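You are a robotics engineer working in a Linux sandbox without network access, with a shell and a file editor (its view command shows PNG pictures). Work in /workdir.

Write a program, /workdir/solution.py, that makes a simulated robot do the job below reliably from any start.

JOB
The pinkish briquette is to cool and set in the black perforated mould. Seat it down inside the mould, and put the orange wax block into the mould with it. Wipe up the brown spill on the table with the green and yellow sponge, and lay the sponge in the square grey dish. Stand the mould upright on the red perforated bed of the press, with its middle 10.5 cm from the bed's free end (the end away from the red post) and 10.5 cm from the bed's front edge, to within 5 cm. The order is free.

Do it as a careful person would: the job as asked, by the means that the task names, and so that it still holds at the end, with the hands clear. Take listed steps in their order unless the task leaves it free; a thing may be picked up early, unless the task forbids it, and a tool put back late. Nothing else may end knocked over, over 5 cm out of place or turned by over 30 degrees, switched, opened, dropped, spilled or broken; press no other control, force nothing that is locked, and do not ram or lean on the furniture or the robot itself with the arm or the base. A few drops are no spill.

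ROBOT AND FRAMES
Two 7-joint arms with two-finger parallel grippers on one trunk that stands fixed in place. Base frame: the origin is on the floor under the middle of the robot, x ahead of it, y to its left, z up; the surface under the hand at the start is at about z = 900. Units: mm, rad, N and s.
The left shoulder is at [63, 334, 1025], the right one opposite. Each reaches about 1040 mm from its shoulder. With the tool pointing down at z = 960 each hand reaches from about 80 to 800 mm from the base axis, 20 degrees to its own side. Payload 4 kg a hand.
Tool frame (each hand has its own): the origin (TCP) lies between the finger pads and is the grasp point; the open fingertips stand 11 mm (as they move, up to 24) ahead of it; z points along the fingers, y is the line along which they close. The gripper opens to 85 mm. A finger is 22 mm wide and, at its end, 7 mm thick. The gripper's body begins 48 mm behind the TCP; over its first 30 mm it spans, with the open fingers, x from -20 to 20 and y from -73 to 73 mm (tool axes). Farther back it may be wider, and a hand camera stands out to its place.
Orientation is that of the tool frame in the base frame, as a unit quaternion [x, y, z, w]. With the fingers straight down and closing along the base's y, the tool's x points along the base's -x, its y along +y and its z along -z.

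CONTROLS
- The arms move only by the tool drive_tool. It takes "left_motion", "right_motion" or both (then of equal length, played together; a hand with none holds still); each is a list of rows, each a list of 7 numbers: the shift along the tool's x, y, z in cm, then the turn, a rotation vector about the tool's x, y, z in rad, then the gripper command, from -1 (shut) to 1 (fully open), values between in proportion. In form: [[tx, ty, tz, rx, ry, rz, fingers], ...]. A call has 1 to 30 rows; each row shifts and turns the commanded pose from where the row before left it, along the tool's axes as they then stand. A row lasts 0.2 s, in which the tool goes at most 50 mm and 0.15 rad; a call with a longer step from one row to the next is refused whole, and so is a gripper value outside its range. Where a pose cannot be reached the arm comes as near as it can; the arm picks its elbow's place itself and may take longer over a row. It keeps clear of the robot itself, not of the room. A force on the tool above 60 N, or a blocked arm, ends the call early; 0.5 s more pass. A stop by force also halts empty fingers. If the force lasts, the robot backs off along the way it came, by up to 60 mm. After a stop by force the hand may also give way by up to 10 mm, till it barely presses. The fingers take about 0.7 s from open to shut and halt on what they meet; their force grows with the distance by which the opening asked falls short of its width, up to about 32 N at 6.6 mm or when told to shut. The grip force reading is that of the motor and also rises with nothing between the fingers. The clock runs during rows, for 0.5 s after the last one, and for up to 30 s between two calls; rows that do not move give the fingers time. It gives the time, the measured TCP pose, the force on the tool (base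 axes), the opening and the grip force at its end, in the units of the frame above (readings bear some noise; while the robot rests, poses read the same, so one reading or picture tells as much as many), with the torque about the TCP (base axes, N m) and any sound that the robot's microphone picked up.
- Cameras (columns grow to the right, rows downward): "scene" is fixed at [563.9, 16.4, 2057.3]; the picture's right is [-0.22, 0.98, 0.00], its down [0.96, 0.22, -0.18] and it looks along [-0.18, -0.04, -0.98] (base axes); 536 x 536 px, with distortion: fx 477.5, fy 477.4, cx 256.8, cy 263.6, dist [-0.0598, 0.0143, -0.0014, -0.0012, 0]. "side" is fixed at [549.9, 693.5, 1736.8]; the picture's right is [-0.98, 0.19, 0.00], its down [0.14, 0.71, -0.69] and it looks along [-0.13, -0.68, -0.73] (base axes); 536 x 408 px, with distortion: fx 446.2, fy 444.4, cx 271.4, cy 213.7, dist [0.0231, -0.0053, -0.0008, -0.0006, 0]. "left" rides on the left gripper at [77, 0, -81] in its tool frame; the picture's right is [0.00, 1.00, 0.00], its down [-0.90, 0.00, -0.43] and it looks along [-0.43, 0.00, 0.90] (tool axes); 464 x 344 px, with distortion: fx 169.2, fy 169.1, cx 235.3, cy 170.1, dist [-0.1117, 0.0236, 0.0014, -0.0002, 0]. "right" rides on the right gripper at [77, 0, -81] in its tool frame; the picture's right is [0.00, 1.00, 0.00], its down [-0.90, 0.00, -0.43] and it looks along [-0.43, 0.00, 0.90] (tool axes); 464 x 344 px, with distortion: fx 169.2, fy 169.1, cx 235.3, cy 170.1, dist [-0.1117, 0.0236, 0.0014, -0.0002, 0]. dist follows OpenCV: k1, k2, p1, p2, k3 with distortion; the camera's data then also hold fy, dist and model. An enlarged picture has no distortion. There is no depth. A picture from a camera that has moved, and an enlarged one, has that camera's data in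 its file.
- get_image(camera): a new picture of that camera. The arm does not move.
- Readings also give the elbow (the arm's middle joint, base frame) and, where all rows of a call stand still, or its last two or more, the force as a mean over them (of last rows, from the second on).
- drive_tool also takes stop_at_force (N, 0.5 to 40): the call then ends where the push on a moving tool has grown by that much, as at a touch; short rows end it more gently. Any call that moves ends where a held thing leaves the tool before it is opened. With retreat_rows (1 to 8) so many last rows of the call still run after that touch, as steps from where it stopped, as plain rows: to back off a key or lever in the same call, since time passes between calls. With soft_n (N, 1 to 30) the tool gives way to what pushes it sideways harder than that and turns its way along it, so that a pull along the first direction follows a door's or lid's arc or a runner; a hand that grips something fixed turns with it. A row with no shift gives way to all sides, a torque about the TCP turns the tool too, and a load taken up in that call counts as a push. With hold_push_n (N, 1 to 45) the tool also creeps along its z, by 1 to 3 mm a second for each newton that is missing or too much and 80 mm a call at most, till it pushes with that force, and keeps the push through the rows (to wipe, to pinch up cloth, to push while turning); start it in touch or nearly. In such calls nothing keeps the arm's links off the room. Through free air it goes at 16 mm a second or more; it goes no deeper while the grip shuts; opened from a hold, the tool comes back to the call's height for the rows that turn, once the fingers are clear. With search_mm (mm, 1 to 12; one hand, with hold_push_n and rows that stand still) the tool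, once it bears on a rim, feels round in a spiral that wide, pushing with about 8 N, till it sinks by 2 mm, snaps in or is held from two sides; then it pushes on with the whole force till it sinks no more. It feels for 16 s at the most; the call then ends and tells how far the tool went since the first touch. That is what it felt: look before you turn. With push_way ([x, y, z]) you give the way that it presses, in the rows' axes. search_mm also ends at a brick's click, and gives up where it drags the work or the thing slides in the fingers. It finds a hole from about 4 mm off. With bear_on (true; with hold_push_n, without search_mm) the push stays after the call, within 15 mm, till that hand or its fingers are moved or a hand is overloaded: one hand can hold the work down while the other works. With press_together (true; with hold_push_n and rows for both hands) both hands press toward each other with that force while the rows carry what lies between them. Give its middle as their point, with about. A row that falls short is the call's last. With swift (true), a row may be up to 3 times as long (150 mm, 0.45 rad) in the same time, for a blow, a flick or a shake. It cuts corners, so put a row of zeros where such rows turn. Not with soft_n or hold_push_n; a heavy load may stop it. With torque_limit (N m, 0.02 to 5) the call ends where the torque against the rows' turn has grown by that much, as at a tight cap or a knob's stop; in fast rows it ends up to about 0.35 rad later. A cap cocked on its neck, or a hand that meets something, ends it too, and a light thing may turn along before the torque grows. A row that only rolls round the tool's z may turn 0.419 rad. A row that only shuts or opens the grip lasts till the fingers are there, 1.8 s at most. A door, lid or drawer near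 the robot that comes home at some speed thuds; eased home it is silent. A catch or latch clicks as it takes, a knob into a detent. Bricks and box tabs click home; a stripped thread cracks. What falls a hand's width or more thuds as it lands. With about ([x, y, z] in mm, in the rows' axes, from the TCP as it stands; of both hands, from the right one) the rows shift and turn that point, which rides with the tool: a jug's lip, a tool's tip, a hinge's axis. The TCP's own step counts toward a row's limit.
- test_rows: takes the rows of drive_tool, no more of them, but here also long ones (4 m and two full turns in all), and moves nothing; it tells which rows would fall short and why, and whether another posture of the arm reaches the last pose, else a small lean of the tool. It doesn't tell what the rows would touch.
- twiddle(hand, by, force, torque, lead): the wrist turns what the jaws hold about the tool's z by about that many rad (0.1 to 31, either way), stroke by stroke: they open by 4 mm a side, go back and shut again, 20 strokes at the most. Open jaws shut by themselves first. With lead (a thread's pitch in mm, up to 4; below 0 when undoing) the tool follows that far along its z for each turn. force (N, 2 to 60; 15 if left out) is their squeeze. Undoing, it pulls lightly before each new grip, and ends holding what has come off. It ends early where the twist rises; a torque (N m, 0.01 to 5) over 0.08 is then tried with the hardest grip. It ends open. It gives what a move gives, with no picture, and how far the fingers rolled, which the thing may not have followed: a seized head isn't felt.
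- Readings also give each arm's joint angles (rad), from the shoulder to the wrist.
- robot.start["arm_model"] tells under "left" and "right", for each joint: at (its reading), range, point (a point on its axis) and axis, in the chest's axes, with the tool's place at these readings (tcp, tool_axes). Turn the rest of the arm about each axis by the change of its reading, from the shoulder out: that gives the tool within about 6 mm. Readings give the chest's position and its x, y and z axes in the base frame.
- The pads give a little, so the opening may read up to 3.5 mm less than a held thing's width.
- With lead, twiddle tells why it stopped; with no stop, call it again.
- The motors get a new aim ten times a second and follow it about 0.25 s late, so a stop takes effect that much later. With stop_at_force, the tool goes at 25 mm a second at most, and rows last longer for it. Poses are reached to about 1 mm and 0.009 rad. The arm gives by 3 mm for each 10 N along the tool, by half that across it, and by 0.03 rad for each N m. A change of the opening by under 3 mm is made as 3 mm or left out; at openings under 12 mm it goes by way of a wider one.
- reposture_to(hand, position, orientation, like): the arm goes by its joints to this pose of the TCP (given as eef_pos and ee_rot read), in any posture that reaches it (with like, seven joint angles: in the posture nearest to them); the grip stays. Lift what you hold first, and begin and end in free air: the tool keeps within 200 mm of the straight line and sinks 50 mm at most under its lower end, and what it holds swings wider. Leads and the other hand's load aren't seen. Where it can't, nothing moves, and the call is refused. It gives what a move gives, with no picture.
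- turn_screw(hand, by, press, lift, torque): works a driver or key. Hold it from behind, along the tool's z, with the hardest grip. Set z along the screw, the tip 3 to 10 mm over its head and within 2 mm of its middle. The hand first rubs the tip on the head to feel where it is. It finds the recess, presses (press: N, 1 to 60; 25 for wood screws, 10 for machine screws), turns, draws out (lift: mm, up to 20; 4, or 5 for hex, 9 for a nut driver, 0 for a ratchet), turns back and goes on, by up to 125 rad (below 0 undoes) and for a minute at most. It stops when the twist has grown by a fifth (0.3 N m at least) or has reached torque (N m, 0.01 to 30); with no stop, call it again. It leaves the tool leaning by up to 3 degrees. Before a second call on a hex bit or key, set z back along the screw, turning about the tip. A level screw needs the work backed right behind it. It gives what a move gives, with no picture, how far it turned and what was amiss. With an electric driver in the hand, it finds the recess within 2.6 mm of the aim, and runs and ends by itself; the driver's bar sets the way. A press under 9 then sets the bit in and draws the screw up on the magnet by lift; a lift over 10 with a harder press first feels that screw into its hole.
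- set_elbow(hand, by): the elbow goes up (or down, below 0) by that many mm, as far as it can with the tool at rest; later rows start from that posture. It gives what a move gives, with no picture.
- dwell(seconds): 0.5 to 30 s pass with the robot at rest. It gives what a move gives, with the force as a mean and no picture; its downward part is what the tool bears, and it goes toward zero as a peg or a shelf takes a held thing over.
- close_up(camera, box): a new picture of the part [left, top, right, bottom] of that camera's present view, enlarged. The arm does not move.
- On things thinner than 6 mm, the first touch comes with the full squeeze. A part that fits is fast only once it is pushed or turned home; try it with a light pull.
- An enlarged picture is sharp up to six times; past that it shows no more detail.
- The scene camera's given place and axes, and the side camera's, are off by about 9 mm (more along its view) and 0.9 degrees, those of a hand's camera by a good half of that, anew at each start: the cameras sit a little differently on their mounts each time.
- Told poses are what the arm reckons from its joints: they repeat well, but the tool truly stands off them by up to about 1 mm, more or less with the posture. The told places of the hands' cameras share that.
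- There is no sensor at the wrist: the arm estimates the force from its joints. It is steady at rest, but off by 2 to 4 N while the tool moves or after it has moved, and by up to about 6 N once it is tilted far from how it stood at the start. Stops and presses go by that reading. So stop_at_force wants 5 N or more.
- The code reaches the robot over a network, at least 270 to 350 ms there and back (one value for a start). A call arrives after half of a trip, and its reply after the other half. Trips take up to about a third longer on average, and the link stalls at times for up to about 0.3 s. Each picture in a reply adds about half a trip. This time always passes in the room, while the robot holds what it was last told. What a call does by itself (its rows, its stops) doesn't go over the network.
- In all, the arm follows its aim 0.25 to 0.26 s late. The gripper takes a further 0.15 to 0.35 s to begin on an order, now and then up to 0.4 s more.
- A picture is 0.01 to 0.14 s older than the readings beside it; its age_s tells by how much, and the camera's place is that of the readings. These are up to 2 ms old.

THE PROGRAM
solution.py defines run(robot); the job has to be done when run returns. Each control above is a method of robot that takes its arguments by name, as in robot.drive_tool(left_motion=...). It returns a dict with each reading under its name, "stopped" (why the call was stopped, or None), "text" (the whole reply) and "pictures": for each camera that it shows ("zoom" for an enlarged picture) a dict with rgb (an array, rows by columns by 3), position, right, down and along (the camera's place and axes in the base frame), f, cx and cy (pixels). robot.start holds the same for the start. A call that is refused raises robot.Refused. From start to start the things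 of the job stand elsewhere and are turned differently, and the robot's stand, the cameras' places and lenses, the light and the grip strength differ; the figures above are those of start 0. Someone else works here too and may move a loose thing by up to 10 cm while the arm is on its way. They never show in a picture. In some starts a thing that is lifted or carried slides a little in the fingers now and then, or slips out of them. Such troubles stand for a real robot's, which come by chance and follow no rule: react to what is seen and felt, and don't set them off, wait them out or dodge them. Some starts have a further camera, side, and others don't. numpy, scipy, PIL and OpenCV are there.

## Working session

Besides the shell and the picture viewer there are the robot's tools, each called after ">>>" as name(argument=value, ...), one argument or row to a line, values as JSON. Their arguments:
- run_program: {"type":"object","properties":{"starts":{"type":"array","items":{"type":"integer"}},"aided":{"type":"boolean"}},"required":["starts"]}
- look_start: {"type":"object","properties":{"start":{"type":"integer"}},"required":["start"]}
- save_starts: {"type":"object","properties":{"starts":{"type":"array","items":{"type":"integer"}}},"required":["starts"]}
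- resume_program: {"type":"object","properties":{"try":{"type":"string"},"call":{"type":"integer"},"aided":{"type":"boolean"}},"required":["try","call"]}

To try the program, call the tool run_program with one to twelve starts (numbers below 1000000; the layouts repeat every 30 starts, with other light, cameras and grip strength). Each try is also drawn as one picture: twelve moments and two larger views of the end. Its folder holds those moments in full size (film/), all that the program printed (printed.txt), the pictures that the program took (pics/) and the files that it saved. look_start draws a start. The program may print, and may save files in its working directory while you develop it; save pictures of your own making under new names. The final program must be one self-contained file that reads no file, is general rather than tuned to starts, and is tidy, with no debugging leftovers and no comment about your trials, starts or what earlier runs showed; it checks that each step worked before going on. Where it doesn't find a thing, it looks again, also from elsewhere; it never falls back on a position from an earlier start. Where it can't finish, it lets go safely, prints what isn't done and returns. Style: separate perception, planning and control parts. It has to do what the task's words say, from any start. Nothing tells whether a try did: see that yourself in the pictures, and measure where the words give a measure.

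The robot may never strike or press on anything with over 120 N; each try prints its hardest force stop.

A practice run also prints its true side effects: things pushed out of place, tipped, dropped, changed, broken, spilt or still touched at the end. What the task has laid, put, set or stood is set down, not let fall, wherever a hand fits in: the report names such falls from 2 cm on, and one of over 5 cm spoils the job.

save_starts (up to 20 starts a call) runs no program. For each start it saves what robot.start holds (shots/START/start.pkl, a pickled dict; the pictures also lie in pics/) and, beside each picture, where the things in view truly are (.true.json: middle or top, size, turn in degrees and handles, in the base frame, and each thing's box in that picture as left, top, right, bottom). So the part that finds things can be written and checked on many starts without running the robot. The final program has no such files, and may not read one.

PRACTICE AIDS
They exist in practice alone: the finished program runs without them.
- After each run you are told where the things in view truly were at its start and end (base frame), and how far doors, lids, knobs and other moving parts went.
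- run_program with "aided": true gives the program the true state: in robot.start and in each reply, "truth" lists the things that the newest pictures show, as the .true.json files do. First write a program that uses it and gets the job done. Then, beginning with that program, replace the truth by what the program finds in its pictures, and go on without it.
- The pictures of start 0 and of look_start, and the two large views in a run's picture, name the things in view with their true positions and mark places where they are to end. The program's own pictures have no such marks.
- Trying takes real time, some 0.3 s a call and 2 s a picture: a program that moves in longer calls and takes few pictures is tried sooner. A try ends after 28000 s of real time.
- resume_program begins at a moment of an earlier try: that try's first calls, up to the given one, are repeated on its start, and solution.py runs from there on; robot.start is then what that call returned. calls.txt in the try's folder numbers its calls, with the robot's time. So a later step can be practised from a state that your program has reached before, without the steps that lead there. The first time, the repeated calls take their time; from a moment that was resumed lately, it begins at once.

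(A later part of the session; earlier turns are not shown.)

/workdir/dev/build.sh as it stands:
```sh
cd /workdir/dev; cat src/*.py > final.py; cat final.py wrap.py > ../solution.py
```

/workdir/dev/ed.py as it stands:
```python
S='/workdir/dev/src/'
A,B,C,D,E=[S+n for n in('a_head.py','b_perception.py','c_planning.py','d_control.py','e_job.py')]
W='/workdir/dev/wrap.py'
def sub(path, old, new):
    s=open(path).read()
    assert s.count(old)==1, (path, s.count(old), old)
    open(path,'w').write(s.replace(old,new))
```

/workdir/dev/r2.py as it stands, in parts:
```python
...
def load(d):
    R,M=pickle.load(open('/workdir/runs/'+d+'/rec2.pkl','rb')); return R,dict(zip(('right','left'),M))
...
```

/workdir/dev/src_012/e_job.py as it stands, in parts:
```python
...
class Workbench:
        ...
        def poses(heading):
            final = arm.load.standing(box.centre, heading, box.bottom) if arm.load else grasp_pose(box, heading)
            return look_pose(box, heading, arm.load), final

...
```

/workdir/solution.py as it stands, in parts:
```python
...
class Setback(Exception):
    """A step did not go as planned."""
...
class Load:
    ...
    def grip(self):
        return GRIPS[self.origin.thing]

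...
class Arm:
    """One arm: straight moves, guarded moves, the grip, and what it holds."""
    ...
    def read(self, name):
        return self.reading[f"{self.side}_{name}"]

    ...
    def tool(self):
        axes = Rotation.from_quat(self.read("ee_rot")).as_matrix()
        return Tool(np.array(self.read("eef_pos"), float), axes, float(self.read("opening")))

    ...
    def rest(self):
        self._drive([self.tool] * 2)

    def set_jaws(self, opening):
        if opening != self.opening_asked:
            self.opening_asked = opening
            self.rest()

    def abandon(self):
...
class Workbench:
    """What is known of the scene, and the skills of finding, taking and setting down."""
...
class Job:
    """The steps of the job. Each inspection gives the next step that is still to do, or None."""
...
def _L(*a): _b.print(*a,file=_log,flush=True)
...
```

>>> run_program(
  starts=[65,66,67,68,69,70,71,72,73,74,75,76],
  aided=true,
)

```text
start 65: the program ran to its end; ended at 420 s after 226 calls; force stops 0; side effects: none; picture: runs/023_start65/film.png
truly, at the start (base frame, mm): wet paper briquette middle [440.0, 320.0, 928.0], turned 0.0 degrees; briquette mould middle [388.0, 63.0, 950.0], turned 167.0 degrees; wax block middle [540.0, 250.0, 911.0], turned -90.0 degrees; sponge middle [389.0, -372.0, 916.0]; clip dish middle [656.0, -423.0, 912.0], turned 6.0 degrees; press loading bed top [730.0, 155.0, 945.0], turned -90.0 degrees; briquette press ram middle [730.0, -95.0, 1092.0], slid to 0.0 (shut -2.0, open 50.0); briquette press lever middle [730.0, 90.0, 1324.0], turned to -0.0 degrees (shut 0.0, open 38.0); rubber glove middle [560.0, 513.0, 1028.0], its own corners [[597.0, 567.0, 973.0], [605.0, 469.0, 973.0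], [535.0, 480.0, 952.0], [524.0, 558.0, 975.0]], 35% lying open
truly, at the end (base frame, mm): wet paper briquette middle [726.0, 172.0, 977.0], turned -90.0 degrees; briquette mould middle [726.0, 153.0, 995.0], turned 91.0 degrees; wax block middle [729.0, 172.0, 1017.0], turned -179.0 degrees; sponge middle [656.0, -424.0, 920.0]; clip dish middle [656.0, -423.0, 912.0], turned 6.0 degrees; press loading bed top [730.0, 155.0, 945.0], turned -90.0 degrees; rubber glove middle [560.0, 513.0, 1028.0], its own corners [[597.0, 567.0, 973.0], [605.0, 469.0, 973.0], [535.0, 480.0, 952.0], [524.0, 558.0, 975.0]], 35% lying open; rubber glove middle [595.0, 642.0, 1026.0], its own corners [[596.0, 695.0, 979.0], [540.0, 617.0, 981.0], [595.0, 589.0, 959.0], [642.0, 654.0, 942.0]], 32% lying open
truly, parts that move: briquette press ram slides from -2 (shut) to 50 (open) mm: 0 at the start, 0 to 0 on the way, 0 at the end; briquette press lever turns from 0 (shut) to 38 (open) degrees: -0 at the start, -0 to -0 on the way, -0 at the end; wipes tub lid turns from 0 (shut) to 120 (open) degrees: -0 at the start, -0 to -0 on the way, -0 at the end

start 66: the program ran to its end; ended at 416 s after 225 calls; force stops 0; side effects: none; picture: runs/023_start66/film.png
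truly, at the start (base frame, mm): wet paper briquette middle [302.0, 330.0, 928.0], turned -3.0 degrees; briquette mould middle [400.0, 80.0, 950.0], turned 0.0 degrees; wax block middle [490.0, 250.0, 911.0], turned -90.0 degrees; sponge middle [457.0, -270.0, 916.0]; clip dish middle [631.0, -368.0, 912.0], turned 166.0 degrees; press loading bed top [680.0, 155.0, 945.0], turned -90.0 degrees; briquette press ram middle [680.0, -95.0, 1092.0], slid to 0.0 (shut -2.0, open 50.0); briquette press lever middle [680.0, 90.0, 1324.0], turned to -0.0 degrees (shut 0.0, open 38.0); rubber glove middle [510.0, 513.0, 1028.0], its own corners [[547.0, 567.0, 973.0], [555.0, 469.0, 973.0], [485.0, 480.0, 952.0], [474.0, 558.0, 975.0]], 35% lying open
truly, at the end (base frame, mm): wet paper briquette middle [681.0, 175.0, 977.0], turned 89.0 degrees; briquette mould middle [679.0, 153.0, 995.0], turned 89.0 degrees; wax block middle [679.0, 174.0, 1017.0], turned 179.0 degrees; sponge middle [630.0, -369.0, 920.0]; clip dish middle [631.0, -368.0, 912.0], turned 166.0 degrees; press loading bed top [680.0, 155.0, 945.0], turned -90.0 degrees; rubber glove middle [510.0, 513.0, 1028.0], its own corners [[547.0, 567.0, 973.0], [555.0, 469.0, 973.0], [485.0, 480.0, 952.0], [474.0, 558.0, 975.0]], 35% lying open; rubber glove middle [545.0, 642.0, 1026.0], its own corners [[546.0, 695.0, 979.0], [490.0, 617.0, 981.0], [545.0, 589.0, 959.0], [592.0, 654.0, 942.0]], 32% lying open; pulp wad middle [615.0, 550.0, 952.0], turned -54.0 degrees; wax marker middle [562.0, -624.0, 913.0], turned -158.0 degrees; pulp wad middle [645.0, 455.0, 952.0], turned -83.0 degrees
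truly, parts that move: briquette press ram slides from -2 (shut) to 50 (open) mm: 0 at the start, 0 to 0 on the way, 0 at the end; briquette press lever turns from 0 (shut) to 38 (open) degrees: -0 at the start, -0 to -0 on the way, -0 at the end; wipes tub lid turns from 0 (shut) to 120 (open) degrees: -0 at the start, -0 to -0 on the way, -0 at the end

start 67: the program ran to its end; ended at 425 s after 233 calls; force stops 0; side effects: none; picture: runs/023_start67/film.png
truly, at the start (base frame, mm): wet paper briquette middle [440.0, 270.0, 928.0], turned 0.0 degrees; briquette mould middle [406.0, 32.0, 950.0], turned 99.0 degrees; wax block middle [540.0, 200.0, 911.0], turned -90.0 degrees; sponge middle [371.0, -318.0, 916.0]; clip dish middle [544.0, -453.0, 912.0], turned -125.0 degrees; press loading bed top [730.0, 105.0, 945.0], turned -90.0 degrees; briquette press ram middle [730.0, -145.0, 1092.0], slid to 0.0 (shut -2.0, open 50.0); rubber glove middle [560.0, 463.0, 1028.0], its own corners [[597.0, 517.0, 973.0], [605.0, 419.0, 973.0], [535.0, 430.0, 952.0], [524.0, 508.0, 975.0]], 35% lying open; briquette press lever middle [730.0, 40.0, 1324.0], turned to -0.0 degrees (shut 0.0, open 38.0)
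truly, at the end (base frame, mm): wet paper briquette middle [724.0, 124.0, 977.0], turned -90.0 degrees; briquette mould middle [725.0, 103.0, 995.0], turned 90.0 degrees; wax block middle [726.0, 122.0, 1017.0], turned -180.0 degrees; sponge middle [543.0, -454.0, 920.0]; clip dish middle [544.0, -453.0, 912.0], turned -125.0 degrees; press loading bed top [730.0, 105.0, 945.0], turned -90.0 degrees; rubber glove middle [560.0, 463.0, 1028.0], its own corners [[597.0, 517.0, 973.0], [605.0, 419.0, 973.0], [535.0, 430.0, 952.0], [524.0, 508.0, 975.0]], 35% lying open; rubber glove middle [595.0, 592.0, 1026.0], its own corners [[596.0, 645.0, 979.0], [540.0, 567.0, 981.0], [595.0, 539.0, 959.0], [642.0, 604.0, 942.0]], 32% lying open
truly, parts that move: briquette press ram slides from -2 (shut) to 50 (open) mm: 0 at the start, 0 to 0 on the way, 0 at the end; briquette press lever turns from 0 (shut) to 38 (open) degrees: -0 at the start, -0 to -0 on the way, -0 at the end; wipes tub lid turns from 0 (shut) to 120 (open) degrees: -0 at the start, -0 to -0 on the way, -0 at the end
Setback in 'wipe the spill': the jaws missed the sponge

start 68: the program ran to its end; ended at 366 s after 207 calls; force stops 0; side effects: none; picture: runs/023_start68/film.png
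truly, at the start (base frame, mm): wet paper briquette middle [390.0, 320.0, 928.0], turned 0.0 degrees; briquette mould middle [313.0, 59.0, 950.0], turned 2.0 degrees; wax block middle [490.0, 250.0, 911.0], turned -90.0 degrees; sponge middle [314.0, -291.0, 916.0]; clip dish middle [374.0, -440.0, 912.0], turned 105.0 degrees; press loading bed top [680.0, 155.0, 945.0], turned -90.0 degrees; briquette press ram middle [680.0, -95.0, 1092.0], slid to 0.0 (shut -2.0, open 50.0); briquette press lever middle [680.0, 90.0, 1324.0], turned to -0.0 degrees (shut 0.0, open 38.0); rubber glove middle [510.0, 513.0, 1028.0], its own corners [[547.0, 567.0, 973.0], [555.0, 469.0, 973.0], [485.0, 480.0, 952.0], [474.0, 558.0, 975.0]], 35% lying open
truly, at the end (base frame, mm): wet paper briquette middle [677.0, 168.0, 977.0], turned -90.0 degrees; briquette mould middle [677.0, 151.0, 995.0], turned 90.0 degrees; wax block middle [679.0, 171.0, 1017.0], turned -180.0 degrees; sponge middle [374.0, -440.0, 920.0]; clip dish middle [374.0, -440.0, 912.0], turned 105.0 degrees; press loading bed top [680.0, 155.0, 945.0], turned -90.0 degrees; rubber glove middle [510.0, 513.0, 1028.0], its own corners [[547.0, 567.0, 973.0], [555.0, 469.0, 973.0], [485.0, 480.0, 952.0], [474.0, 558.0, 975.0]], 35% lying open; rubber glove middle [545.0, 642.0, 1026.0], its own corners [[546.0, 695.0, 979.0], [490.0, 617.0, 981.0], [545.0, 589.0, 959.0], [592.0, 654.0, 942.0]], 32% lying open; pulp wad middle [615.0, 550.0, 952.0], turned -54.0 degrees; wax marker middle [562.0, -624.0, 913.0], turned -158.0 degrees; pulp wad middle [645.0, 455.0, 952.0], turned -83.0 degrees
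truly, parts that move: briquette press ram slides from -2 (shut) to 50 (open) mm: 0 at the start, 0 to 0 on the way, 0 at the end; briquette press lever turns from 0 (shut) to 38 (open) degrees: -0 at the start, -0 to -0 on the way, -0 at the end

start 69: the program ran to its end; ended at 421 s after 216 calls; force stops 0; side effects: none; picture: runs/023_start69/film.png
truly, at the start (base frame, mm): wet paper briquette middle [490.0, 320.0, 928.0], turned 0.0 degrees; briquette mould middle [427.0, 57.0, 950.0], turned 5.0 degrees; wax block middle [590.0, 250.0, 911.0], turned -90.0 degrees; sponge middle [403.0, -382.0, 916.0]; clip dish middle [622.0, -355.0, 912.0], turned -20.0 degrees; press loading bed top [780.0, 155.0, 945.0], turned -90.0 degrees
truly, at the end (base frame, mm): wet paper briquette middle [774.0, 171.0, 977.0], turned -89.0 degrees; briquette mould middle [775.0, 153.0, 995.0], turned 90.0 degrees; wax block middle [777.0, 173.0, 1017.0], turned -179.0 degrees; sponge middle [622.0, -355.0, 920.0]; clip dish middle [622.0, -355.0, 912.0], turned -20.0 degrees; press loading bed top [780.0, 155.0, 945.0], turned -90.0 degrees; rubber glove middle [610.0, 513.0, 1028.0], its own corners [[647.0, 567.0, 973.0], [655.0, 469.0, 973.0], [585.0, 480.0, 952.0], [574.0, 558.0, 975.0]], 35% lying open; rubber glove middle [645.0, 642.0, 1026.0], its own corners [[646.0, 695.0, 979.0], [590.0, 617.0, 981.0], [645.0, 589.0, 959.0], [692.0, 654.0, 942.0]], 32% lying open
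truly, parts that move: briquette press ram slides from -2 (shut) to 50 (open) mm: 0 at the start, 0 to 0 on the way, 0 at the end; briquette press lever turns from 0 (shut) to 38 (open) degrees: -0 at the start, -0 to -0 on the way, -0 at the end; wipes tub lid turns from 0 (shut) to 120 (open) degrees: -0 at the start, -0 to -0 on the way, -0 at the end

start 70: the program ran to its end; ended at 386 s after 216 calls; force stops 0; side effects: none; picture: runs/023_start70/film.png
truly, at the start (base frame, mm): wet paper briquette middle [440.0, 270.0, 928.0], turned 0.0 degrees; briquette mould middle [457.0, 39.0, 950.0], turned 101.0 degrees; wax block middle [540.0, 200.0, 911.0], turned -90.0 degrees; sponge middle [372.0, -350.0, 916.0]; clip dish middle [504.0, -526.0, 912.0], turned -167.0 degrees; press loading bed top [730.0, 105.0, 945.0], turned -90.0 degrees; briquette press ram middle [730.0, -145.0, 1092.0], slid to 0.0 (shut -2.0, open 50.0); briquette press lever middle [730.0, 40.0, 1324.0], turned to -0.0 degrees (shut 0.0, open 38.0); rubber glove middle [560.0, 463.0, 1028.0], its own corners [[597.0, 517.0, 973.0], [605.0, 419.0, 973.0], [535.0, 430.0, 952.0], [524.0, 508.0, 975.0]], 35% lying open
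truly, at the end (base frame, mm): wet paper briquette middle [724.0, 126.0, 977.0], turned -90.0 degrees; briquette mould middle [727.0, 105.0, 995.0], turned 90.0 degrees; wax block middle [728.0, 125.0, 1017.0], turned -180.0 degrees; sponge middle [504.0, -526.0, 920.0]; clip dish middle [504.0, -526.0, 912.0], turned -167.0 degrees; press loading bed top [730.0, 105.0, 945.0], turned -90.0 degrees; rubber glove middle [560.0, 463.0, 1028.0], its own corners [[597.0, 517.0, 973.0], [605.0, 419.0, 973.0], [535.0, 430.0, 952.0], [524.0, 508.0, 975.0]], 35% lying open; rubber glove middle [595.0, 592.0, 1026.0], its own corners [[596.0, 645.0, 979.0], [540.0, 567.0, 981.0], [595.0, 539.0, 959.0], [642.0, 604.0, 942.0]], 32% lying open
truly, parts that move: briquette press ram slides from -2 (shut) to 50 (open) mm: 0 at the start, 0 to 0 on the way, 0 at the end; briquette press lever turns from 0 (shut) to 38 (open) degrees: -0 at the start, -0 to -0 on the way, -0 at the end; wipes tub lid turns from 0 (shut) to 120 (open) degrees: -0 at the start, -0 to -0 on the way, -0 at the end

start 71: the program ran to its end; ended at 394 s after 215 calls; force stops 0; side effects: none; picture: runs/023_start71/film.png
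truly, at the start (base frame, mm): wet paper briquette middle [371.0, 417.0, 928.0], turned 13.0 degrees; briquette mould middle [450.0, 80.0, 950.0], turned 0.0 degrees; wax block middle [540.0, 250.0, 911.0], turned -90.0 degrees; sponge middle [420.0, -427.0, 916.0]; clip dish middle [665.0, -375.0, 912.0], turned 58.0 degrees; press loading bed top [730.0, 155.0, 945.0], turned -90.0 degrees; briquette press ram middle [730.0, -95.0, 1092.0], slid to 0.0 (shut -2.0, open 50.0); briquette press lever middle [730.0, 90.0, 1324.0], turned to -0.0 degrees (shut 0.0, open 38.0)
truly, at the end (base frame, mm): wet paper briquette middle [729.0, 153.0, 977.0], turned 89.0 degrees; briquette mould middle [727.0, 176.0, 995.0], turned -91.0 degrees; wax block middle [728.0, 154.0, 1017.0], turned 179.0 degrees; sponge middle [665.0, -376.0, 920.0]; clip dish middle [665.0, -375.0, 912.0], turned 58.0 degrees; press loading bed top [730.0, 155.0, 945.0], turned -90.0 degrees; rubber glove middle [560.0, 513.0, 1028.0], its own corners [[597.0, 567.0, 973.0], [605.0, 469.0, 973.0], [535.0, 480.0, 952.0], [524.0, 558.0, 975.0]], 35% lying open; rubber glove middle [595.0, 642.0, 1026.0], its own corners [[596.0, 695.0, 979.0], [540.0, 617.0, 981.0], [595.0, 589.0, 959.0], [642.0, 654.0, 942.0]], 32% lying open
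truly, parts that move: briquette press ram slides from -2 (shut) to 50 (open) mm: 0 at the start, 0 to 0 on the way, 0 at the end; briquette press lever turns from 0 (shut) to 38 (open) degrees: -0 at the start, -0 to -0 on the way, -0 at the end; wipes tub lid turns from 0 (shut) to 120 (open) degrees: -0 at the start, -0 to -0 on the way, -0 at the end

start 72: the program ran to its end; ended at 393 s after 213 calls; force stops 0; side effects: none; picture: runs/023_start72/film.png
truly, at the start (base frame, mm): wet paper briquette middle [402.0, 291.0, 928.0], turned -178.0 degrees; briquette mould middle [520.0, 80.0, 950.0], turned -178.0 degrees; wax block middle [590.0, 250.0, 911.0], turned -90.0 degrees; sponge middle [479.0, -398.0, 916.0]; clip dish middle [720.0, -380.0, 912.0], turned -121.0 degrees; press loading bed top [780.0, 155.0, 945.0], turned -90.0 degrees; briquette press ram middle [780.0, -95.0, 1092.0], slid to 0.0 (shut -2.0, open 50.0); briquette press lever middle [780.0, 90.0, 1324.0], turned to -0.0 degrees (shut 0.0, open 38.0)
truly, at the end (base frame, mm): wet paper briquette middle [777.0, 152.0, 977.0], turned 90.0 degrees; briquette mould middle [777.0, 173.0, 995.0], turned -90.0 degrees; wax block middle [777.0, 152.0, 1017.0], turned 180.0 degrees; sponge middle [718.0, -380.0, 920.0]; clip dish middle [720.0, -380.0, 912.0], turned -121.0 degrees; press loading bed top [780.0, 155.0, 945.0], turned -90.0 degrees; rubber glove middle [610.0, 513.0, 1028.0], its own corners [[647.0, 567.0, 973.0], [655.0, 469.0, 973.0], [585.0, 480.0, 952.0], [574.0, 558.0, 975.0]], 35% lying open; rubber glove middle [645.0, 642.0, 1026.0], its own corners [[646.0, 695.0, 979.0], [590.0, 617.0, 981.0], [645.0, 589.0, 959.0], [692.0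, 654.0, 942.0]], 32% lying open
truly, parts that move: briquette press ram slides from -2 (shut) to 50 (open) mm: 0 at the start, 0 to 0 on the way, 0 at the end; briquette press lever turns from 0 (shut) to 38 (open) degrees: -0 at the start, -0 to -0 on the way, -0 at the end; wipes tub lid turns from 0 (shut) to 120 (open) degrees: -0 at the start, -0 to -0 on the way, -0 at the end

start 73: the program ran to its end; ended at 471 s after 262 calls; force stops 0; side effects: none; picture: runs/023_start73/film.png
truly, at the start (base frame, mm): wet paper briquette middle [343.0, 317.0, 928.0], turned 156.0 degrees; briquette mould middle [406.0, 79.0, 950.0], turned -85.0 degrees; wax block middle [540.0, 300.0, 911.0], turned -90.0 degrees; sponge middle [339.0, -266.0, 916.0]; clip dish middle [666.0, -352.0, 912.0], turned -25.0 degrees; press loading bed top [730.0, 205.0, 945.0], turned -90.0 degrees; briquette press ram middle [730.0, -45.0, 1092.0], slid to 0.0 (shut -2.0, open 50.0); briquette press lever middle [730.0, 140.0, 1324.0], turned to -0.0 degrees (shut 0.0, open 38.0)
truly, at the end (base frame, mm): wet paper briquette middle [727.0, 206.0, 977.0], turned 90.0 degrees; briquette mould middle [727.0, 226.0, 995.0], turned -90.0 degrees; wax block middle [726.0, 205.0, 1017.0], turned 180.0 degrees; sponge middle [664.0, -351.0, 920.0]; clip dish middle [666.0, -352.0, 912.0], turned -25.0 degrees; press loading bed top [730.0, 205.0, 945.0], turned -90.0 degrees; rubber glove middle [560.0, 563.0, 1028.0], its own corners [[597.0, 617.0, 973.0], [605.0, 519.0, 973.0], [535.0, 530.0, 952.0], [524.0, 608.0, 975.0]], 35% lying open; rubber glove middle [595.0, 692.0, 1026.0], its own corners [[596.0, 745.0, 979.0], [540.0, 667.0, 981.0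], [595.0, 639.0, 959.0], [642.0, 704.0, 942.0]], 32% lying open
truly, parts that move: briquette press ram slides from -2 (shut) to 50 (open) mm: 0 at the start, 0 to 0 on the way, 0 at the end; briquette press lever turns from 0 (shut) to 38 (open) degrees: -0 at the start, -0 to -0 on the way, -0 at the end; wipes tub lid turns from 0 (shut) to 120 (open) degrees: -0 at the start, -0 to -0 on the way, -0 at the end
Setback in 'stand the mould': stopped in row 3 (left hand): the held thing left the tool; the comman

start 74: the program ran to its end; ended at 503 s after 272 calls; force stops 0; side effects: none; picture: runs/023_start74/film.png
truly, at the start (base frame, mm): wet paper briquette middle [341.0, 403.0, 928.0], turned 15.0 degrees; briquette mould middle [427.0, 131.0, 950.0], turned -1.0 degrees; wax block middle [540.0, 300.0, 911.0], turned -90.0 degrees; sponge middle [531.0, -276.0, 916.0]; clip dish middle [538.0, -419.0, 912.0], turned 25.0 degrees; press loading bed top [730.0, 205.0, 945.0], turned -90.0 degrees; briquette press ram middle [730.0, -45.0, 1092.0], slid to 0.0 (shut -2.0, open 50.0); briquette press lever middle [730.0, 140.0, 1324.0], turned to -0.0 degrees (shut 0.0, open 38.0)
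truly, at the end (base frame, mm): wet paper briquette middle [728.0, 207.0, 977.0], turned 91.0 degrees; briquette mould middle [727.0, 228.0, 995.0], turned -90.0 degrees; wax block middle [728.0, 207.0, 1017.0], turned -180.0 degrees; sponge middle [542.0, -418.0, 920.0]; clip dish middle [537.0, -419.0, 912.0], turned 26.0 degrees; press loading bed top [730.0, 205.0, 945.0], turned -90.0 degrees; rubber glove middle [560.0, 563.0, 1028.0], its own corners [[597.0, 617.0, 973.0], [605.0, 519.0, 973.0], [535.0, 530.0, 952.0], [524.0, 608.0, 975.0]], 35% lying open; rubber glove middle [595.0, 692.0, 1026.0], its own corners [[596.0, 745.0, 979.0], [540.0, 667.0, 981.0], [595.0, 639.0, 959.0], [642.0, 704.0, 942.0]], 32% lying open
truly, parts that move: briquette press ram slides from -2 (shut) to 50 (open) mm: 0 at the start, 0 to 0 on the way, 0 at the end; briquette press lever turns from 0 (shut) to 38 (open) degrees: -0 at the start, -0 to -0 on the way, -0 at the end; wipes tub lid turns from 0 (shut) to 120 (open) degrees: -0 at the start, -0 to -0 on the way, -0 at the end
Setback in 'insert the briquette': the mould is not where it stood

start 75: the program ran to its end; ended at 382 s after 222 calls; force stops 0; side effects: none; picture: runs/023_start75/film.png
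truly, at the start (base frame, mm): wet paper briquette middle [369.0, 399.0, 928.0], turned -170.0 degrees; briquette mould middle [435.0, 157.0, 950.0], turned 93.0 degrees; wax block middle [540.0, 300.0, 911.0], turned -90.0 degrees; sponge middle [391.0, -287.0, 916.0]; clip dish middle [609.0, -415.0, 912.0], turned -125.0 degrees; press loading bed top [730.0, 205.0, 945.0], turned -90.0 degrees; briquette press ram middle [730.0, -45.0, 1092.0], slid to 0.0 (shut -2.0, open 50.0); briquette press lever middle [730.0, 140.0, 1324.0], turned to -0.0 degrees (shut 0.0, open 38.0)
truly, at the end (base frame, mm): wet paper briquette middle [724.0, 221.0, 977.0], turned -90.0 degrees; briquette mould middle [723.0, 204.0, 995.0], turned 90.0 degrees; wax block middle [725.0, 223.0, 1017.0], turned 180.0 degrees; sponge middle [610.0, -415.0, 920.0]; clip dish middle [609.0, -415.0, 912.0], turned -125.0 degrees; press loading bed top [730.0, 205.0, 945.0], turned -90.0 degrees; rubber glove middle [560.0, 563.0, 1028.0], its own corners [[597.0, 617.0, 973.0], [605.0, 519.0, 973.0], [535.0, 530.0, 952.0], [524.0, 608.0, 975.0]], 35% lying open; rubber glove middle [595.0, 692.0, 1026.0], its own corners [[596.0, 745.0, 979.0], [540.0, 667.0, 981.0], [595.0, 639.0, 959.0], [642.0, 704.0, 942.0]], 32% lying open
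truly, parts that move: briquette press ram slides from -2 (shut) to 50 (open) mm: 0 at the start, 0 to 0 on the way, 0 at the end; briquette press lever turns from 0 (shut) to 38 (open) degrees: -0 at the start, -0 to -0 on the way, -0 at the end; wipes tub lid turns from 0 (shut) to 120 (open) degrees: -0 at the start, -0 to -0 on the way, -0 at the end

start 76: the program ran to its end; ended at 416 s after 228 calls; force stops 0; side effects: none; picture: runs/023_start76/film.png
truly, at the start (base frame, mm): wet paper briquette middle [490.0, 320.0, 928.0], turned 0.0 degrees; briquette mould middle [500.0, 80.0, 950.0], turned 0.0 degrees; wax block middle [590.0, 250.0, 911.0], turned -90.0 degrees; sponge middle [527.0, -274.0, 916.0]; clip dish middle [724.0, -367.0, 912.0], turned -57.0 degrees; press loading bed top [780.0, 155.0, 945.0], turned -90.0 degrees; briquette press ram middle [780.0, -95.0, 1092.0], slid to 0.0 (shut -2.0, open 50.0); briquette press lever middle [780.0, 90.0, 1324.0], turned to -0.0 degrees (shut 0.0, open 38.0)
truly, at the end (base frame, mm): wet paper briquette middle [778.0, 172.0, 977.0], turned -89.0 degrees; briquette mould middle [778.0, 153.0, 995.0], turned 90.0 degrees; wax block middle [779.0, 173.0, 1017.0], turned 180.0 degrees; sponge middle [724.0, -367.0, 920.0]; clip dish middle [724.0, -367.0, 912.0], turned -57.0 degrees; press loading bed top [780.0, 155.0, 945.0], turned -90.0 degrees; rubber glove middle [610.0, 513.0, 1028.0], its own corners [[647.0, 567.0, 973.0], [655.0, 469.0, 973.0], [585.0, 480.0, 952.0], [574.0, 558.0, 975.0]], 35% lying open; rubber glove middle [645.0, 642.0, 1026.0], its own corners [[646.0, 695.0, 979.0], [590.0, 617.0, 981.0], [645.0, 589.0, 959.0], [692.0, 654.0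, 942.0]], 32% lying open
truly, parts that move: briquette press ram slides from -2 (shut) to 50 (open) mm: 0 at the start, 0 to 0 on the way, 0 at the end; briquette press lever turns from 0 (shut) to 38 (open) degrees: -0 at the start, -0 to -0 on the way, -0 at the end; wipes tub lid turns from 0 (shut) to 120 (open) degrees: -0 at the start, -0 to -0 on the way, -0 at the end
```

```bash
cd /workdir; grep -B14 -A8 -m1 PRINT runs/023_start67/log.txt | cut -c1-190; echo ======; grep -B12 -A28 -m1 PRINT runs/023_start73/log.txt | cut -c1-210
```

```text
< find sponge sponge [ 371.5 -317.8  916.5] yaw 46.3 ERR [-0.5  0.2  0.5] -0.0 tilt None
   #145 t=260 r rows 2  p [ 352.8 -336.9 1043.6] h 46 F [-3.2, 1.4, 2.4] open 80.3 0.0 q [ 1.3 -0.7  1.   2.1  0.4  1.1  0.4] 
   #146 t=262 r rows 2  p [ 370.7 -319.1 1043.7] h 46 F [-4.7, 1.3, 1.8] open 80.0 0.1 q [ 1.5 -0.5  1.1  2.   0.3  1.2  0.4] 
   #147 t=265 r rows 2 {'stop_at_force': 12.0} p [ 370.5 -319.1  978.6] h 46 F [-1.6, 0.4, 2.6] open 80.3 0.2 q [ 1.6 -0.4  1.3  2.1  0.4  1.   0.4] 
> lies_still sponge
   #148 t=266 r rows 2  p [ 370.6 -319.2  978.8] h 46 F [-1.6, 0.5, 2.6] open 80.3 0.1 q [ 1.6 -0.4  1.3  2.1  0.4  1.   0.4] 
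   #149 picture right rec 30
      refine sponge [ 370.  -319.6  916.5] yaw 46.5 ERR [1.9 0.4 0.5] 0.1 tilt None score 1.99 from [ 371.5 -317.8  916.5]
< lies_still sponge True
< hover sponge sponge [ 371.5 -317.8  916.5] yaw 46.3 ERR [-0.5  0.2  0.5] -0.0 tilt None
> lower 
   #150 t=268 r rows 1  p [ 369.5 -319.2  977.8] h 46 F [-1.6, 0.7, 2.6] open 80.3 0.1 q [ 1.6 -0.4  1.3  2.2  0.4  0.9  0.4] 
   #151 t=271 r rows 12 {'stop_at_force': 8} p [ 369.8 -319.3  930.3] h 46 F [-2.0, 1.2, 1.1] open 80.0 0.0 q [ 1.7 -0.4  1.6  2.3  0.5  0.8  0.3] 
   #152 t=274 r rows 2  p [ 370.1 -319.   930.9] h 46 F [-2.8, 1.1, 5.2] open 55.4 6.0 q [ 1.7 -0.4  1.6  2.2  0.5  0.8  0.3] 
PRINT Setback in 'wipe the spill': the jaws missed the sponge
> recover 
   #153 t=275 r rows 2  p [ 370.1 -319.2  931.8] h 46 F [-2.5, 0.4, 6.8] open 46.0 7.6 q [ 1.7 -0.4  1.5  2.2  0.5  0.8  0.3] 
   #154 t=277 r rows 2  p [ 370.1 -319.2  931.8] h 46 F [-3.1, 2.2, 1.4] open 65.5 0.0 q [ 1.7 -0.4  1.5  2.2  0.5  0.8  0.3] 
   #155 t=278 r rows 4  p [ 370.5 -319.3 1078.8] h 46 F [-2.4, 0.6, 1.3] open 65.5 0.1 q [ 1.4 -0.4  1.1  1.9  0.3  1.3  0.4] 
   #156 t=280 r rows 2  p [ 370.5 -318.9 1078.6] h 46 F [-2.1, 0.3, 1.0] open 85.0 0.1 q [ 1.4 -0.4  1.1  1.9  0.3  1.3  0.4] 
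> inspect_table 
> spill_is_gone 
   #157 t=282 r rows 7  p [ 421.8 -155.5 1079.7] h -0 F [-1.5, 1.2, 2.1] open 85.0 0.0 q [ 1.3 -0.   0.7  1.8  0.2  1.  -0.7] 
======
   #41 t=80 l rows 2  p [ 412.7   13.5 1045.7] h 4 F [2.3, 1.1, 1.7] open 40.3 0.1 q [ 1.2  0.2  0.2  1.8  0.5  1.  -1.3] 
   #42 picture left rec 13
      refine mould [406.7  59.  950. ] yaw 4.8 ERR [-1.1 -0.   0. ] -0.2 tilt 0 score 1.83 from [407.4  59.5 950. ]
< lies_still mould True
< hover mould mould [407.4  59.5 950. ] yaw 4.8 ERR [-0.3  0.5  0. ] -0.2 tilt 0
> lower 
   #43 t=82 l rows 1  p [ 412.7   13.5 1045.7] h 4 F [2.2, 1.2, 1.8] open 40.3 0.1 q [ 1.2  0.2  0.2  1.8  0.5  1.  -1.3] 
   #44 t=86 l rows 18 {'stop_at_force': 8} p [412.1  13.9 974.4] h 5 F [2.0, 2.4, 1.1] open 40.3 0.0 q [ 1.2  0.3  0.2  1.9  0.6  0.8 -1.5] 
   #45 t=88 l rows 2  p [412.   13.5 974.4] h 5 F [1.4, 1.0, 1.0] open 4.0 39.8 q [ 1.2  0.3  0.2  1.9  0.6  0.8 -1.5] 
   #46 t=89 l rows 2  p [412.3  13.7 999.4] h 5 F [1.5, 0.3, -6.9] open 4.0 40.2 q [ 1.2  0.3  0.2  1.8  0.5  0.8 -1.4] 
> set_down 
   #47 t=91 l rows 3  p [ 413.1   14.  1058.1] h 5 F [1.7, 0.5, 2.3] open 0.0 31.0 q [ 1.2  0.2  0.2  1.7  0.5  1.  -1.3] STOP stopped in row 3 (left hand): the held thing left the tool; the commanded pose is n
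PRINT Setback in 'stand the mould': stopped in row 3 (left hand): the held thing left the tool; the commanded pose is now the measured one
> recover 
   #48 t=92 l rows 2  p [ 413.    13.9 1057.9] h 5 F [1.2, 0.1, 2.1] open 0.0 31.0 q [ 1.2  0.2  0.2  1.7  0.5  1.  -1.3] 
   #49 t=94 l rows 2  p [ 413.1   13.9 1057.9] h 5 F [1.2, 0.1, 2.1] open 20.1 0.1 q [ 1.2  0.2  0.2  1.7  0.5  1.  -1.3] 
   #50 t=95 l rows 1  p [ 412.9   13.9 1079.8] h 5 F [1.2, 0.8, 0.5] open 20.1 0.1 q [ 1.2  0.2  0.2  1.7  0.5  1.1 -1.3] 
   #51 t=97 l rows 2  p [ 413.1   13.9 1080.1] h 5 F [1.7, 1.2, 1.7] open 85.1 0.1 q [ 1.2  0.2  0.2  1.7  0.5  1.1 -1.3] 
> inspect_press 
< inspect_press  stand_the_mould
> stand_the_mould 
> take mould
> hover mould
> find mould
> examine mould
   #52 t=98 l rows 1  p [ 413.2   13.5 1110.8] h 5 F [2.1, 0.2, 1.0] open 85.1 0.0 q [ 1.2  0.2  0.2  1.6  0.5  1.2 -1.2] 
   #53 t=99 l rows 2  p [ 382.9   58.3 1109.4] h 5 F [1.8, 1.0, 2.2] open 85.1 0.0 q [ 1.1  0.1  0.2  1.7  0.4  1.2 -1.2] 
   #54 t=100 l rows 2  p [ 383.1   57.8 1109.2] h 5 F [1.5, 0.5, 1.8] open 85.1 0.0 q [ 1.1  0.1  0.2  1.7  0.4  1.2 -1.2] 
   #55 picture left rec 14
      refine mould [412.2  48.1 950. ] yaw 5.3 ERR [-0.5  1.   0. ] 0.3 tilt 0 score 1.62 from [401.9  44.9 950. ]
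      refine mould [412.2  48.1 950. ] yaw 5.3 ERR [-0.4  1.   0. ] 0.3 tilt 0 score 1.62 from [353.9  38.9 950. ]
      refine mould [412.2  48.1 950. ] yaw 5.3 ERR [-0.4  1.   0. ] 0.3 tilt 0 score 1.61 from [467.9  50.9 950. ]
      refine mould [412.2  48.1 950. ] yaw 5.3 ERR [-0.5  1.1  0. ] 0.3 tilt 0 score 1.62 from [407.9  59.9 950. ]
< examine mould mould [412.2  48.1 950. ] yaw 5.3 ERR [-0.4  1.   0. ] 0.3 tilt 0
< find mould mould [412.2  48.1 950. ] yaw 5.3 ERR [-0.4  1.   0. ] 0.3 tilt 0
   #56 t=103 l rows 2  p [ 383.1   57.9 1109.3] h 5 F [1.5, 0.5, 1.8] open 40.3 0.0 q [ 1.1  0.1  0.2  1.7  0.4  1.2 -1.2] 
   #57 t=104 l rows 2  p [ 417.9    2.8 1109.3] h 6 F [2.2, 1.3, 0.2] open 40.3 0.1 q [ 1.1  0.2  0.2  1.5  0.5  1.2 -1.2] 
   #58 t=108 l rows 2 {'stop_at_force': 12.0} p [ 418.4    2.2 1046.3] h 6 F [2.9, 0.3, 2.4] open 40.3 0.1 q [ 1.2  0.3  0.2  1.7  0.5  1.  -1.3] 
> lies_still mould
   #59 t=109 l rows 2  p [ 418.4    2.2 1046.6] h 5 F [2.8, 0.4, 2.5] open 40.3 0.0 q [ 1.2  0.3  0.2  1.7  0.5  1.  -1.3] 
   #60 picture left rec 15
```

```bash
cd /workdir; grep -vE '^   #[0-9]+ t=|refine' runs/023_start74/log.txt | cut -c1-150 | sed -n '8,400p' | grep -E 'ERR|PRINT|filling|UNWIND|spill_left|^> (stand|insert|seat|add|wipe|lay)' ; grep -c UNWIND runs/023_*/log.txt | tr '\n' ' '; grep -h 'out of reach' runs/023_*/log.txt | cut -c1-200
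```

```text
SURVEY bed press bed [727.   87.4 922.5] yaw 89.7 ERR [0.9 4.5 0. ] -0.3 tilt None goal [726.2 223.9 945. ] tub 6526
SURVEY mould [446.3 131.4 950. ] yaw 89.3 ERR [0.8 0.7 0. ] 0.3 tilt 0
SURVEY briquette [339.5 404.2 928.5] yaw 105.0 ERR [1.6 1.1 0.5] -0.0 tilt 0
SURVEY wax block [539.6 300.7 911. ] yaw 91.1 ERR [-0.7 -0.4  0. ] 1.1 tilt 0
SURVEY sponge [ 533.  -276.8  916.5] yaw -4.4 ERR [-2.   0.7  0.5] 0.0 tilt None
SURVEY dish [ 541.8 -422.8  912.5] yaw 26.7 ERR [ 1.8 -5.   0.5] 1.7 tilt 0
> stand_the_mould 
< examine mould mould [447.  131.5 950. ] yaw 89.3 ERR [ 0.9 -0.   0. ] 0.3 tilt 0
< find mould mould [447.  131.5 950. ] yaw 89.3 ERR [ 0.9 -0.   0. ] 0.3 tilt 0
< hover mould mould [447.  131.5 950. ] yaw 89.3 ERR [ 0.9 -0.   0. ] 0.3 tilt 0
< examine mould mould [725.  203.8 995. ] yaw -0.1 ERR [-1.  -0.2  0. ] -0.1 tilt 0
< find mould mould [725.  203.8 995. ] yaw -0.1 ERR [-1.  -0.2  0. ] -0.1 tilt 0
      briq filling 0.00
> insert_the_briquette 
< examine briquette briquette [339.2 404.5 928.5] yaw 105.0 ERR [1.9 1.4 0.5] 0.0 tilt 0
< find briquette briquette [339.2 404.5 928.5] yaw 105.0 ERR [1.9 1.4 0.5] 0.0 tilt 0
< hover briquette briquette [339.2 404.5 928.5] yaw 105.0 ERR [1.9 1.4 0.5] 0.0 tilt 0
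      mould filling 0.76
PRINT Setback in 'insert the briquette': the mould is not where it stood
< examine mould mould [731.1 161.9 995. ] yaw -1.0 ERR [-0.5 -0.1  0. ] -0.0 tilt 0
< find mould mould [731.1 161.9 995. ] yaw -1.0 ERR [-0.5 -0.1  0. ] -0.0 tilt 0
> stand_the_mould 
< examine mould mould [731.2 161.8 995. ] yaw -1.0 ERR [-0.5 -0.2  0. ] 0.0 tilt 0
< find mould mould [731.2 161.8 995. ] yaw -1.0 ERR [-0.5 -0.2  0. ] 0.0 tilt 0
< hover mould mould [731.2 161.8 995. ] yaw -1.0 ERR [-0.5 -0.2  0. ] 0.0 tilt 0
< examine mould mould [726.4 203.6 995. ] yaw -0.1 ERR [-1.6 -0.4  0. ] -0.1 tilt 0
< find mould mould [726.4 203.6 995. ] yaw -0.1 ERR [-1.6 -0.4  0. ] -0.1 tilt 0
      briq filling 0.00
> insert_the_briquette 
< examine briquette briquette [338.2 403.4 928.5] yaw 104.7 ERR [1.8 1.4 0.5] 0.7 tilt 0
< find briquette briquette [338.2 403.4 928.5] yaw 104.7 ERR [1.8 1.4 0.5] 0.7 tilt 0
< hover briquette briquette [338.2 403.4 928.5] yaw 104.7 ERR [1.8 1.4 0.5] 0.7 tilt 0
      mould filling 0.95
< examine mould mould [725.9 207.2 995. ] yaw -0.1 ERR [-1.1 -0.8  0. ] -0.1 tilt 0
< find mould mould [725.9 207.2 995. ] yaw -0.1 ERR [-1.1 -0.8  0. ] -0.1 tilt 0
      briq filling 0.95
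> seat_the_briquette 
< examine mould mould [726.2 207.3 995. ] yaw -0.0 ERR [-0.8 -0.7  0. ] -0.0 tilt 0
< find mould mould [726.2 207.3 995. ] yaw -0.0 ERR [-0.8 -0.7  0. ] -0.0 tilt 0
> add_the_wax 
< examine wax block wax block [539.7 299.5 911. ] yaw 90.6 ERR [ 0.5 -0.3  0. ] 0.6 tilt 0
< find wax block wax block [539.7 299.5 911. ] yaw 90.6 ERR [ 0.5 -0.3  0. ] 0.6 tilt 0
< hover wax block wax block [539.7 299.5 911. ] yaw 90.6 ERR [ 0.5 -0.3  0. ] 0.6 tilt 0
      mould filling 0.99
< examine mould mould [725.9 207.4 995. ] yaw -0.0 ERR [-1.1 -0.6  0. ] -0.0 tilt 0
< find mould mould [725.9 207.4 995. ] yaw -0.0 ERR [-1.1 -0.6  0. ] -0.0 tilt 0
> wipe_the_spill 
< examine sponge sponge [ 530.3 -276.5  916.5] yaw -4.3 ERR [0.6 0.6 0.5] 0.2 tilt None
< find sponge sponge [ 530.3 -276.5  916.5] yaw -4.3 ERR [0.6 0.6 0.5] 0.2 tilt None
< hover sponge sponge [ 530.3 -276.5  916.5] yaw -4.3 ERR [0.6 0.6 0.5] 0.2 tilt None
      spill_left 0.000 984 [447.8 -56.9 900. ]
> lay_the_sponge_in_the_dish 
< examine dish dish [ 537.2 -420.3  912.5] yaw 25.6 ERR [-1.2 -0.8  0.5] 0.6 tilt 0
< find dish dish [ 537.2 -420.3  912.5] yaw 25.6 ERR [-1.2 -0.8  0.5] 0.6 tilt 0
< hover dish dish [ 537.2 -420.3  912.5] yaw 25.6 ERR [-1.2 -0.8  0.5] 0.6 tilt 0
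      spill_left 0.000 984 [447.8 -56.9 900. ]
< examine dish dish [ 537.  -420.6  912.5] yaw 25.4 ERR [-0.7 -1.5  0.5] -0.6 tilt 0
< find dish dish [ 537.  -420.6  912.5] yaw 25.4 ERR [-0.7 -1.5  0.5] -0.6 tilt 0
< examine mould mould [725.9 207.4 995. ] yaw -0.1 ERR [-1.1 -0.6  0. ] -0.1 tilt 0
< find mould mould [725.9 207.4 995. ] yaw -0.1 ERR [-1.1 -0.6  0. ] -0.1 tilt 0
runs/023_start65/log.txt:1 runs/023_start66/log.txt:2 runs/023_start67/log.txt:1 runs/023_start68/log.txt:0 runs/023_start69/log.txt:2 runs/023_start70/log.txt:0 runs/023_start71/log.txt:1 runs/023_start72/log.txt:1 runs/023_start73/log.txt:0 runs/023_start74/log.txt:0 runs/023_start75/log.txt:0 runs/023_start76/log.txt:2 
```

```bash
cd /workdir/dev; python3 - <<'E'
from ed import *
sub(D,'''        if opening != self.opening_asked:
            self.opening_asked = opening
            self.rest()
''','''        """Open or shut, and wait until the fingers are there or have come to a halt."""
        if opening == self.opening_asked:
            return
        self.opening_asked, earlier = opening, opening
        for _ in range(4):
            self.rest()
            if min(abs(self.tool.opening - opening), abs(self.tool.opening - earlier)) < 2.5:
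                return
            earlier = self.tool.opening
''')
E
cat > inject.py <<'E'

# ---------------- dev fault injection
_PLAN=PLAN_HERE
_I=dict(job=None,bench=None,path=0.0,done=False)
_wb=Workbench.__init__
def _wbi(self,robot):
    _wb(self,robot); _I['bench']=self
    _I['job']=_PLAN.get(tuple(np.round(robot.start['left_eef_pos']).astype(int).tolist()[:0]) or _layout(robot.start)); _L('INJECT plan',_I['job'])
Workbench.__init__=_wbi
def _layout(start):
    t=[t for t in start['truth'] if 'sponge' in t['name']][0]; c=np.array(t['centre'][:2])
    return min(_PLAN,key=lambda k:np.linalg.norm(c-k))
_drive=Arm._drive
def _idrive(self,poses,**o):
    j=_I['job']
    if j and not _I['done'] and self.load and self.load.origin.thing.name.startswith(j[0]) and j[1] in 'sx':
        last=self.tool.position
        for i,p in enumerate(poses):
            _I['path']+=np.linalg.norm(p.position-last); last=p.position
            if (j[1]=='s' and _I['path']>j[2]) or (j[1]=='x' and p.position[0]>_I['bench'].press.goal[0]-j[2]):
                _I['done']=True; _drive(self,poses[:i+1],**o); asked=self.opening_asked; _L('INJECT drop at',self.tool.position)
                for op in (min(self.load.grip.release_to+5,85),asked):
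                    self.opening_asked=op
                    with suppress(Setback): _drive(self,[self.tool]*3)
                raise Setback('injected: the held thing left the tool')
    return _drive(self,poses,**o)
Arm._drive=_idrive
_atw=Job.add_the_wax
def add_the_wax(self):
    _atw(self); j=_I['job']
    if j and j[1]=='g' and not _I['done']: _I['done']=True; self.press.goal=self.press.goal+j[2]; _L('INJECT goal shift')
Job.add_the_wax=add_the_wax
E
cat > mkinj.py <<'E'
import sys,os
SP={5:(389,-372),6:(457,-270),7:(371,-318),8:(314,-291),9:(403,-382),10:(372,-350),11:(420,-427),12:(479,-398),13:(339,-266),14:(531,-276),15:(391,-287),16:(527,-274),17:(330,-194),19:(425,-414)}
def make(plan):
    os.system('sh /workdir/dev/build.sh')
    open('/workdir/solution.py','a').write(open('/workdir/dev/inject.py').read().replace('PLAN_HERE',repr({SP[k]:v for k,v in plan.items()})))
E
python3 - <<'E'
from mkinj import *
make({5:('mould','s',200),6:('mould','x',130),7:('briq','s',110),8:('briq','s',260),9:('briq','x',150),10:('briq','x',60),11:('wax','s',110),12:('wax','s',300),13:('wax','x',120),14:('sponge','s',60),15:('sponge','s',200),16:('full','g',(-20,-35,0))})
E
cd ..; python3 -c "import solution"
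```

```text
(no output)
```

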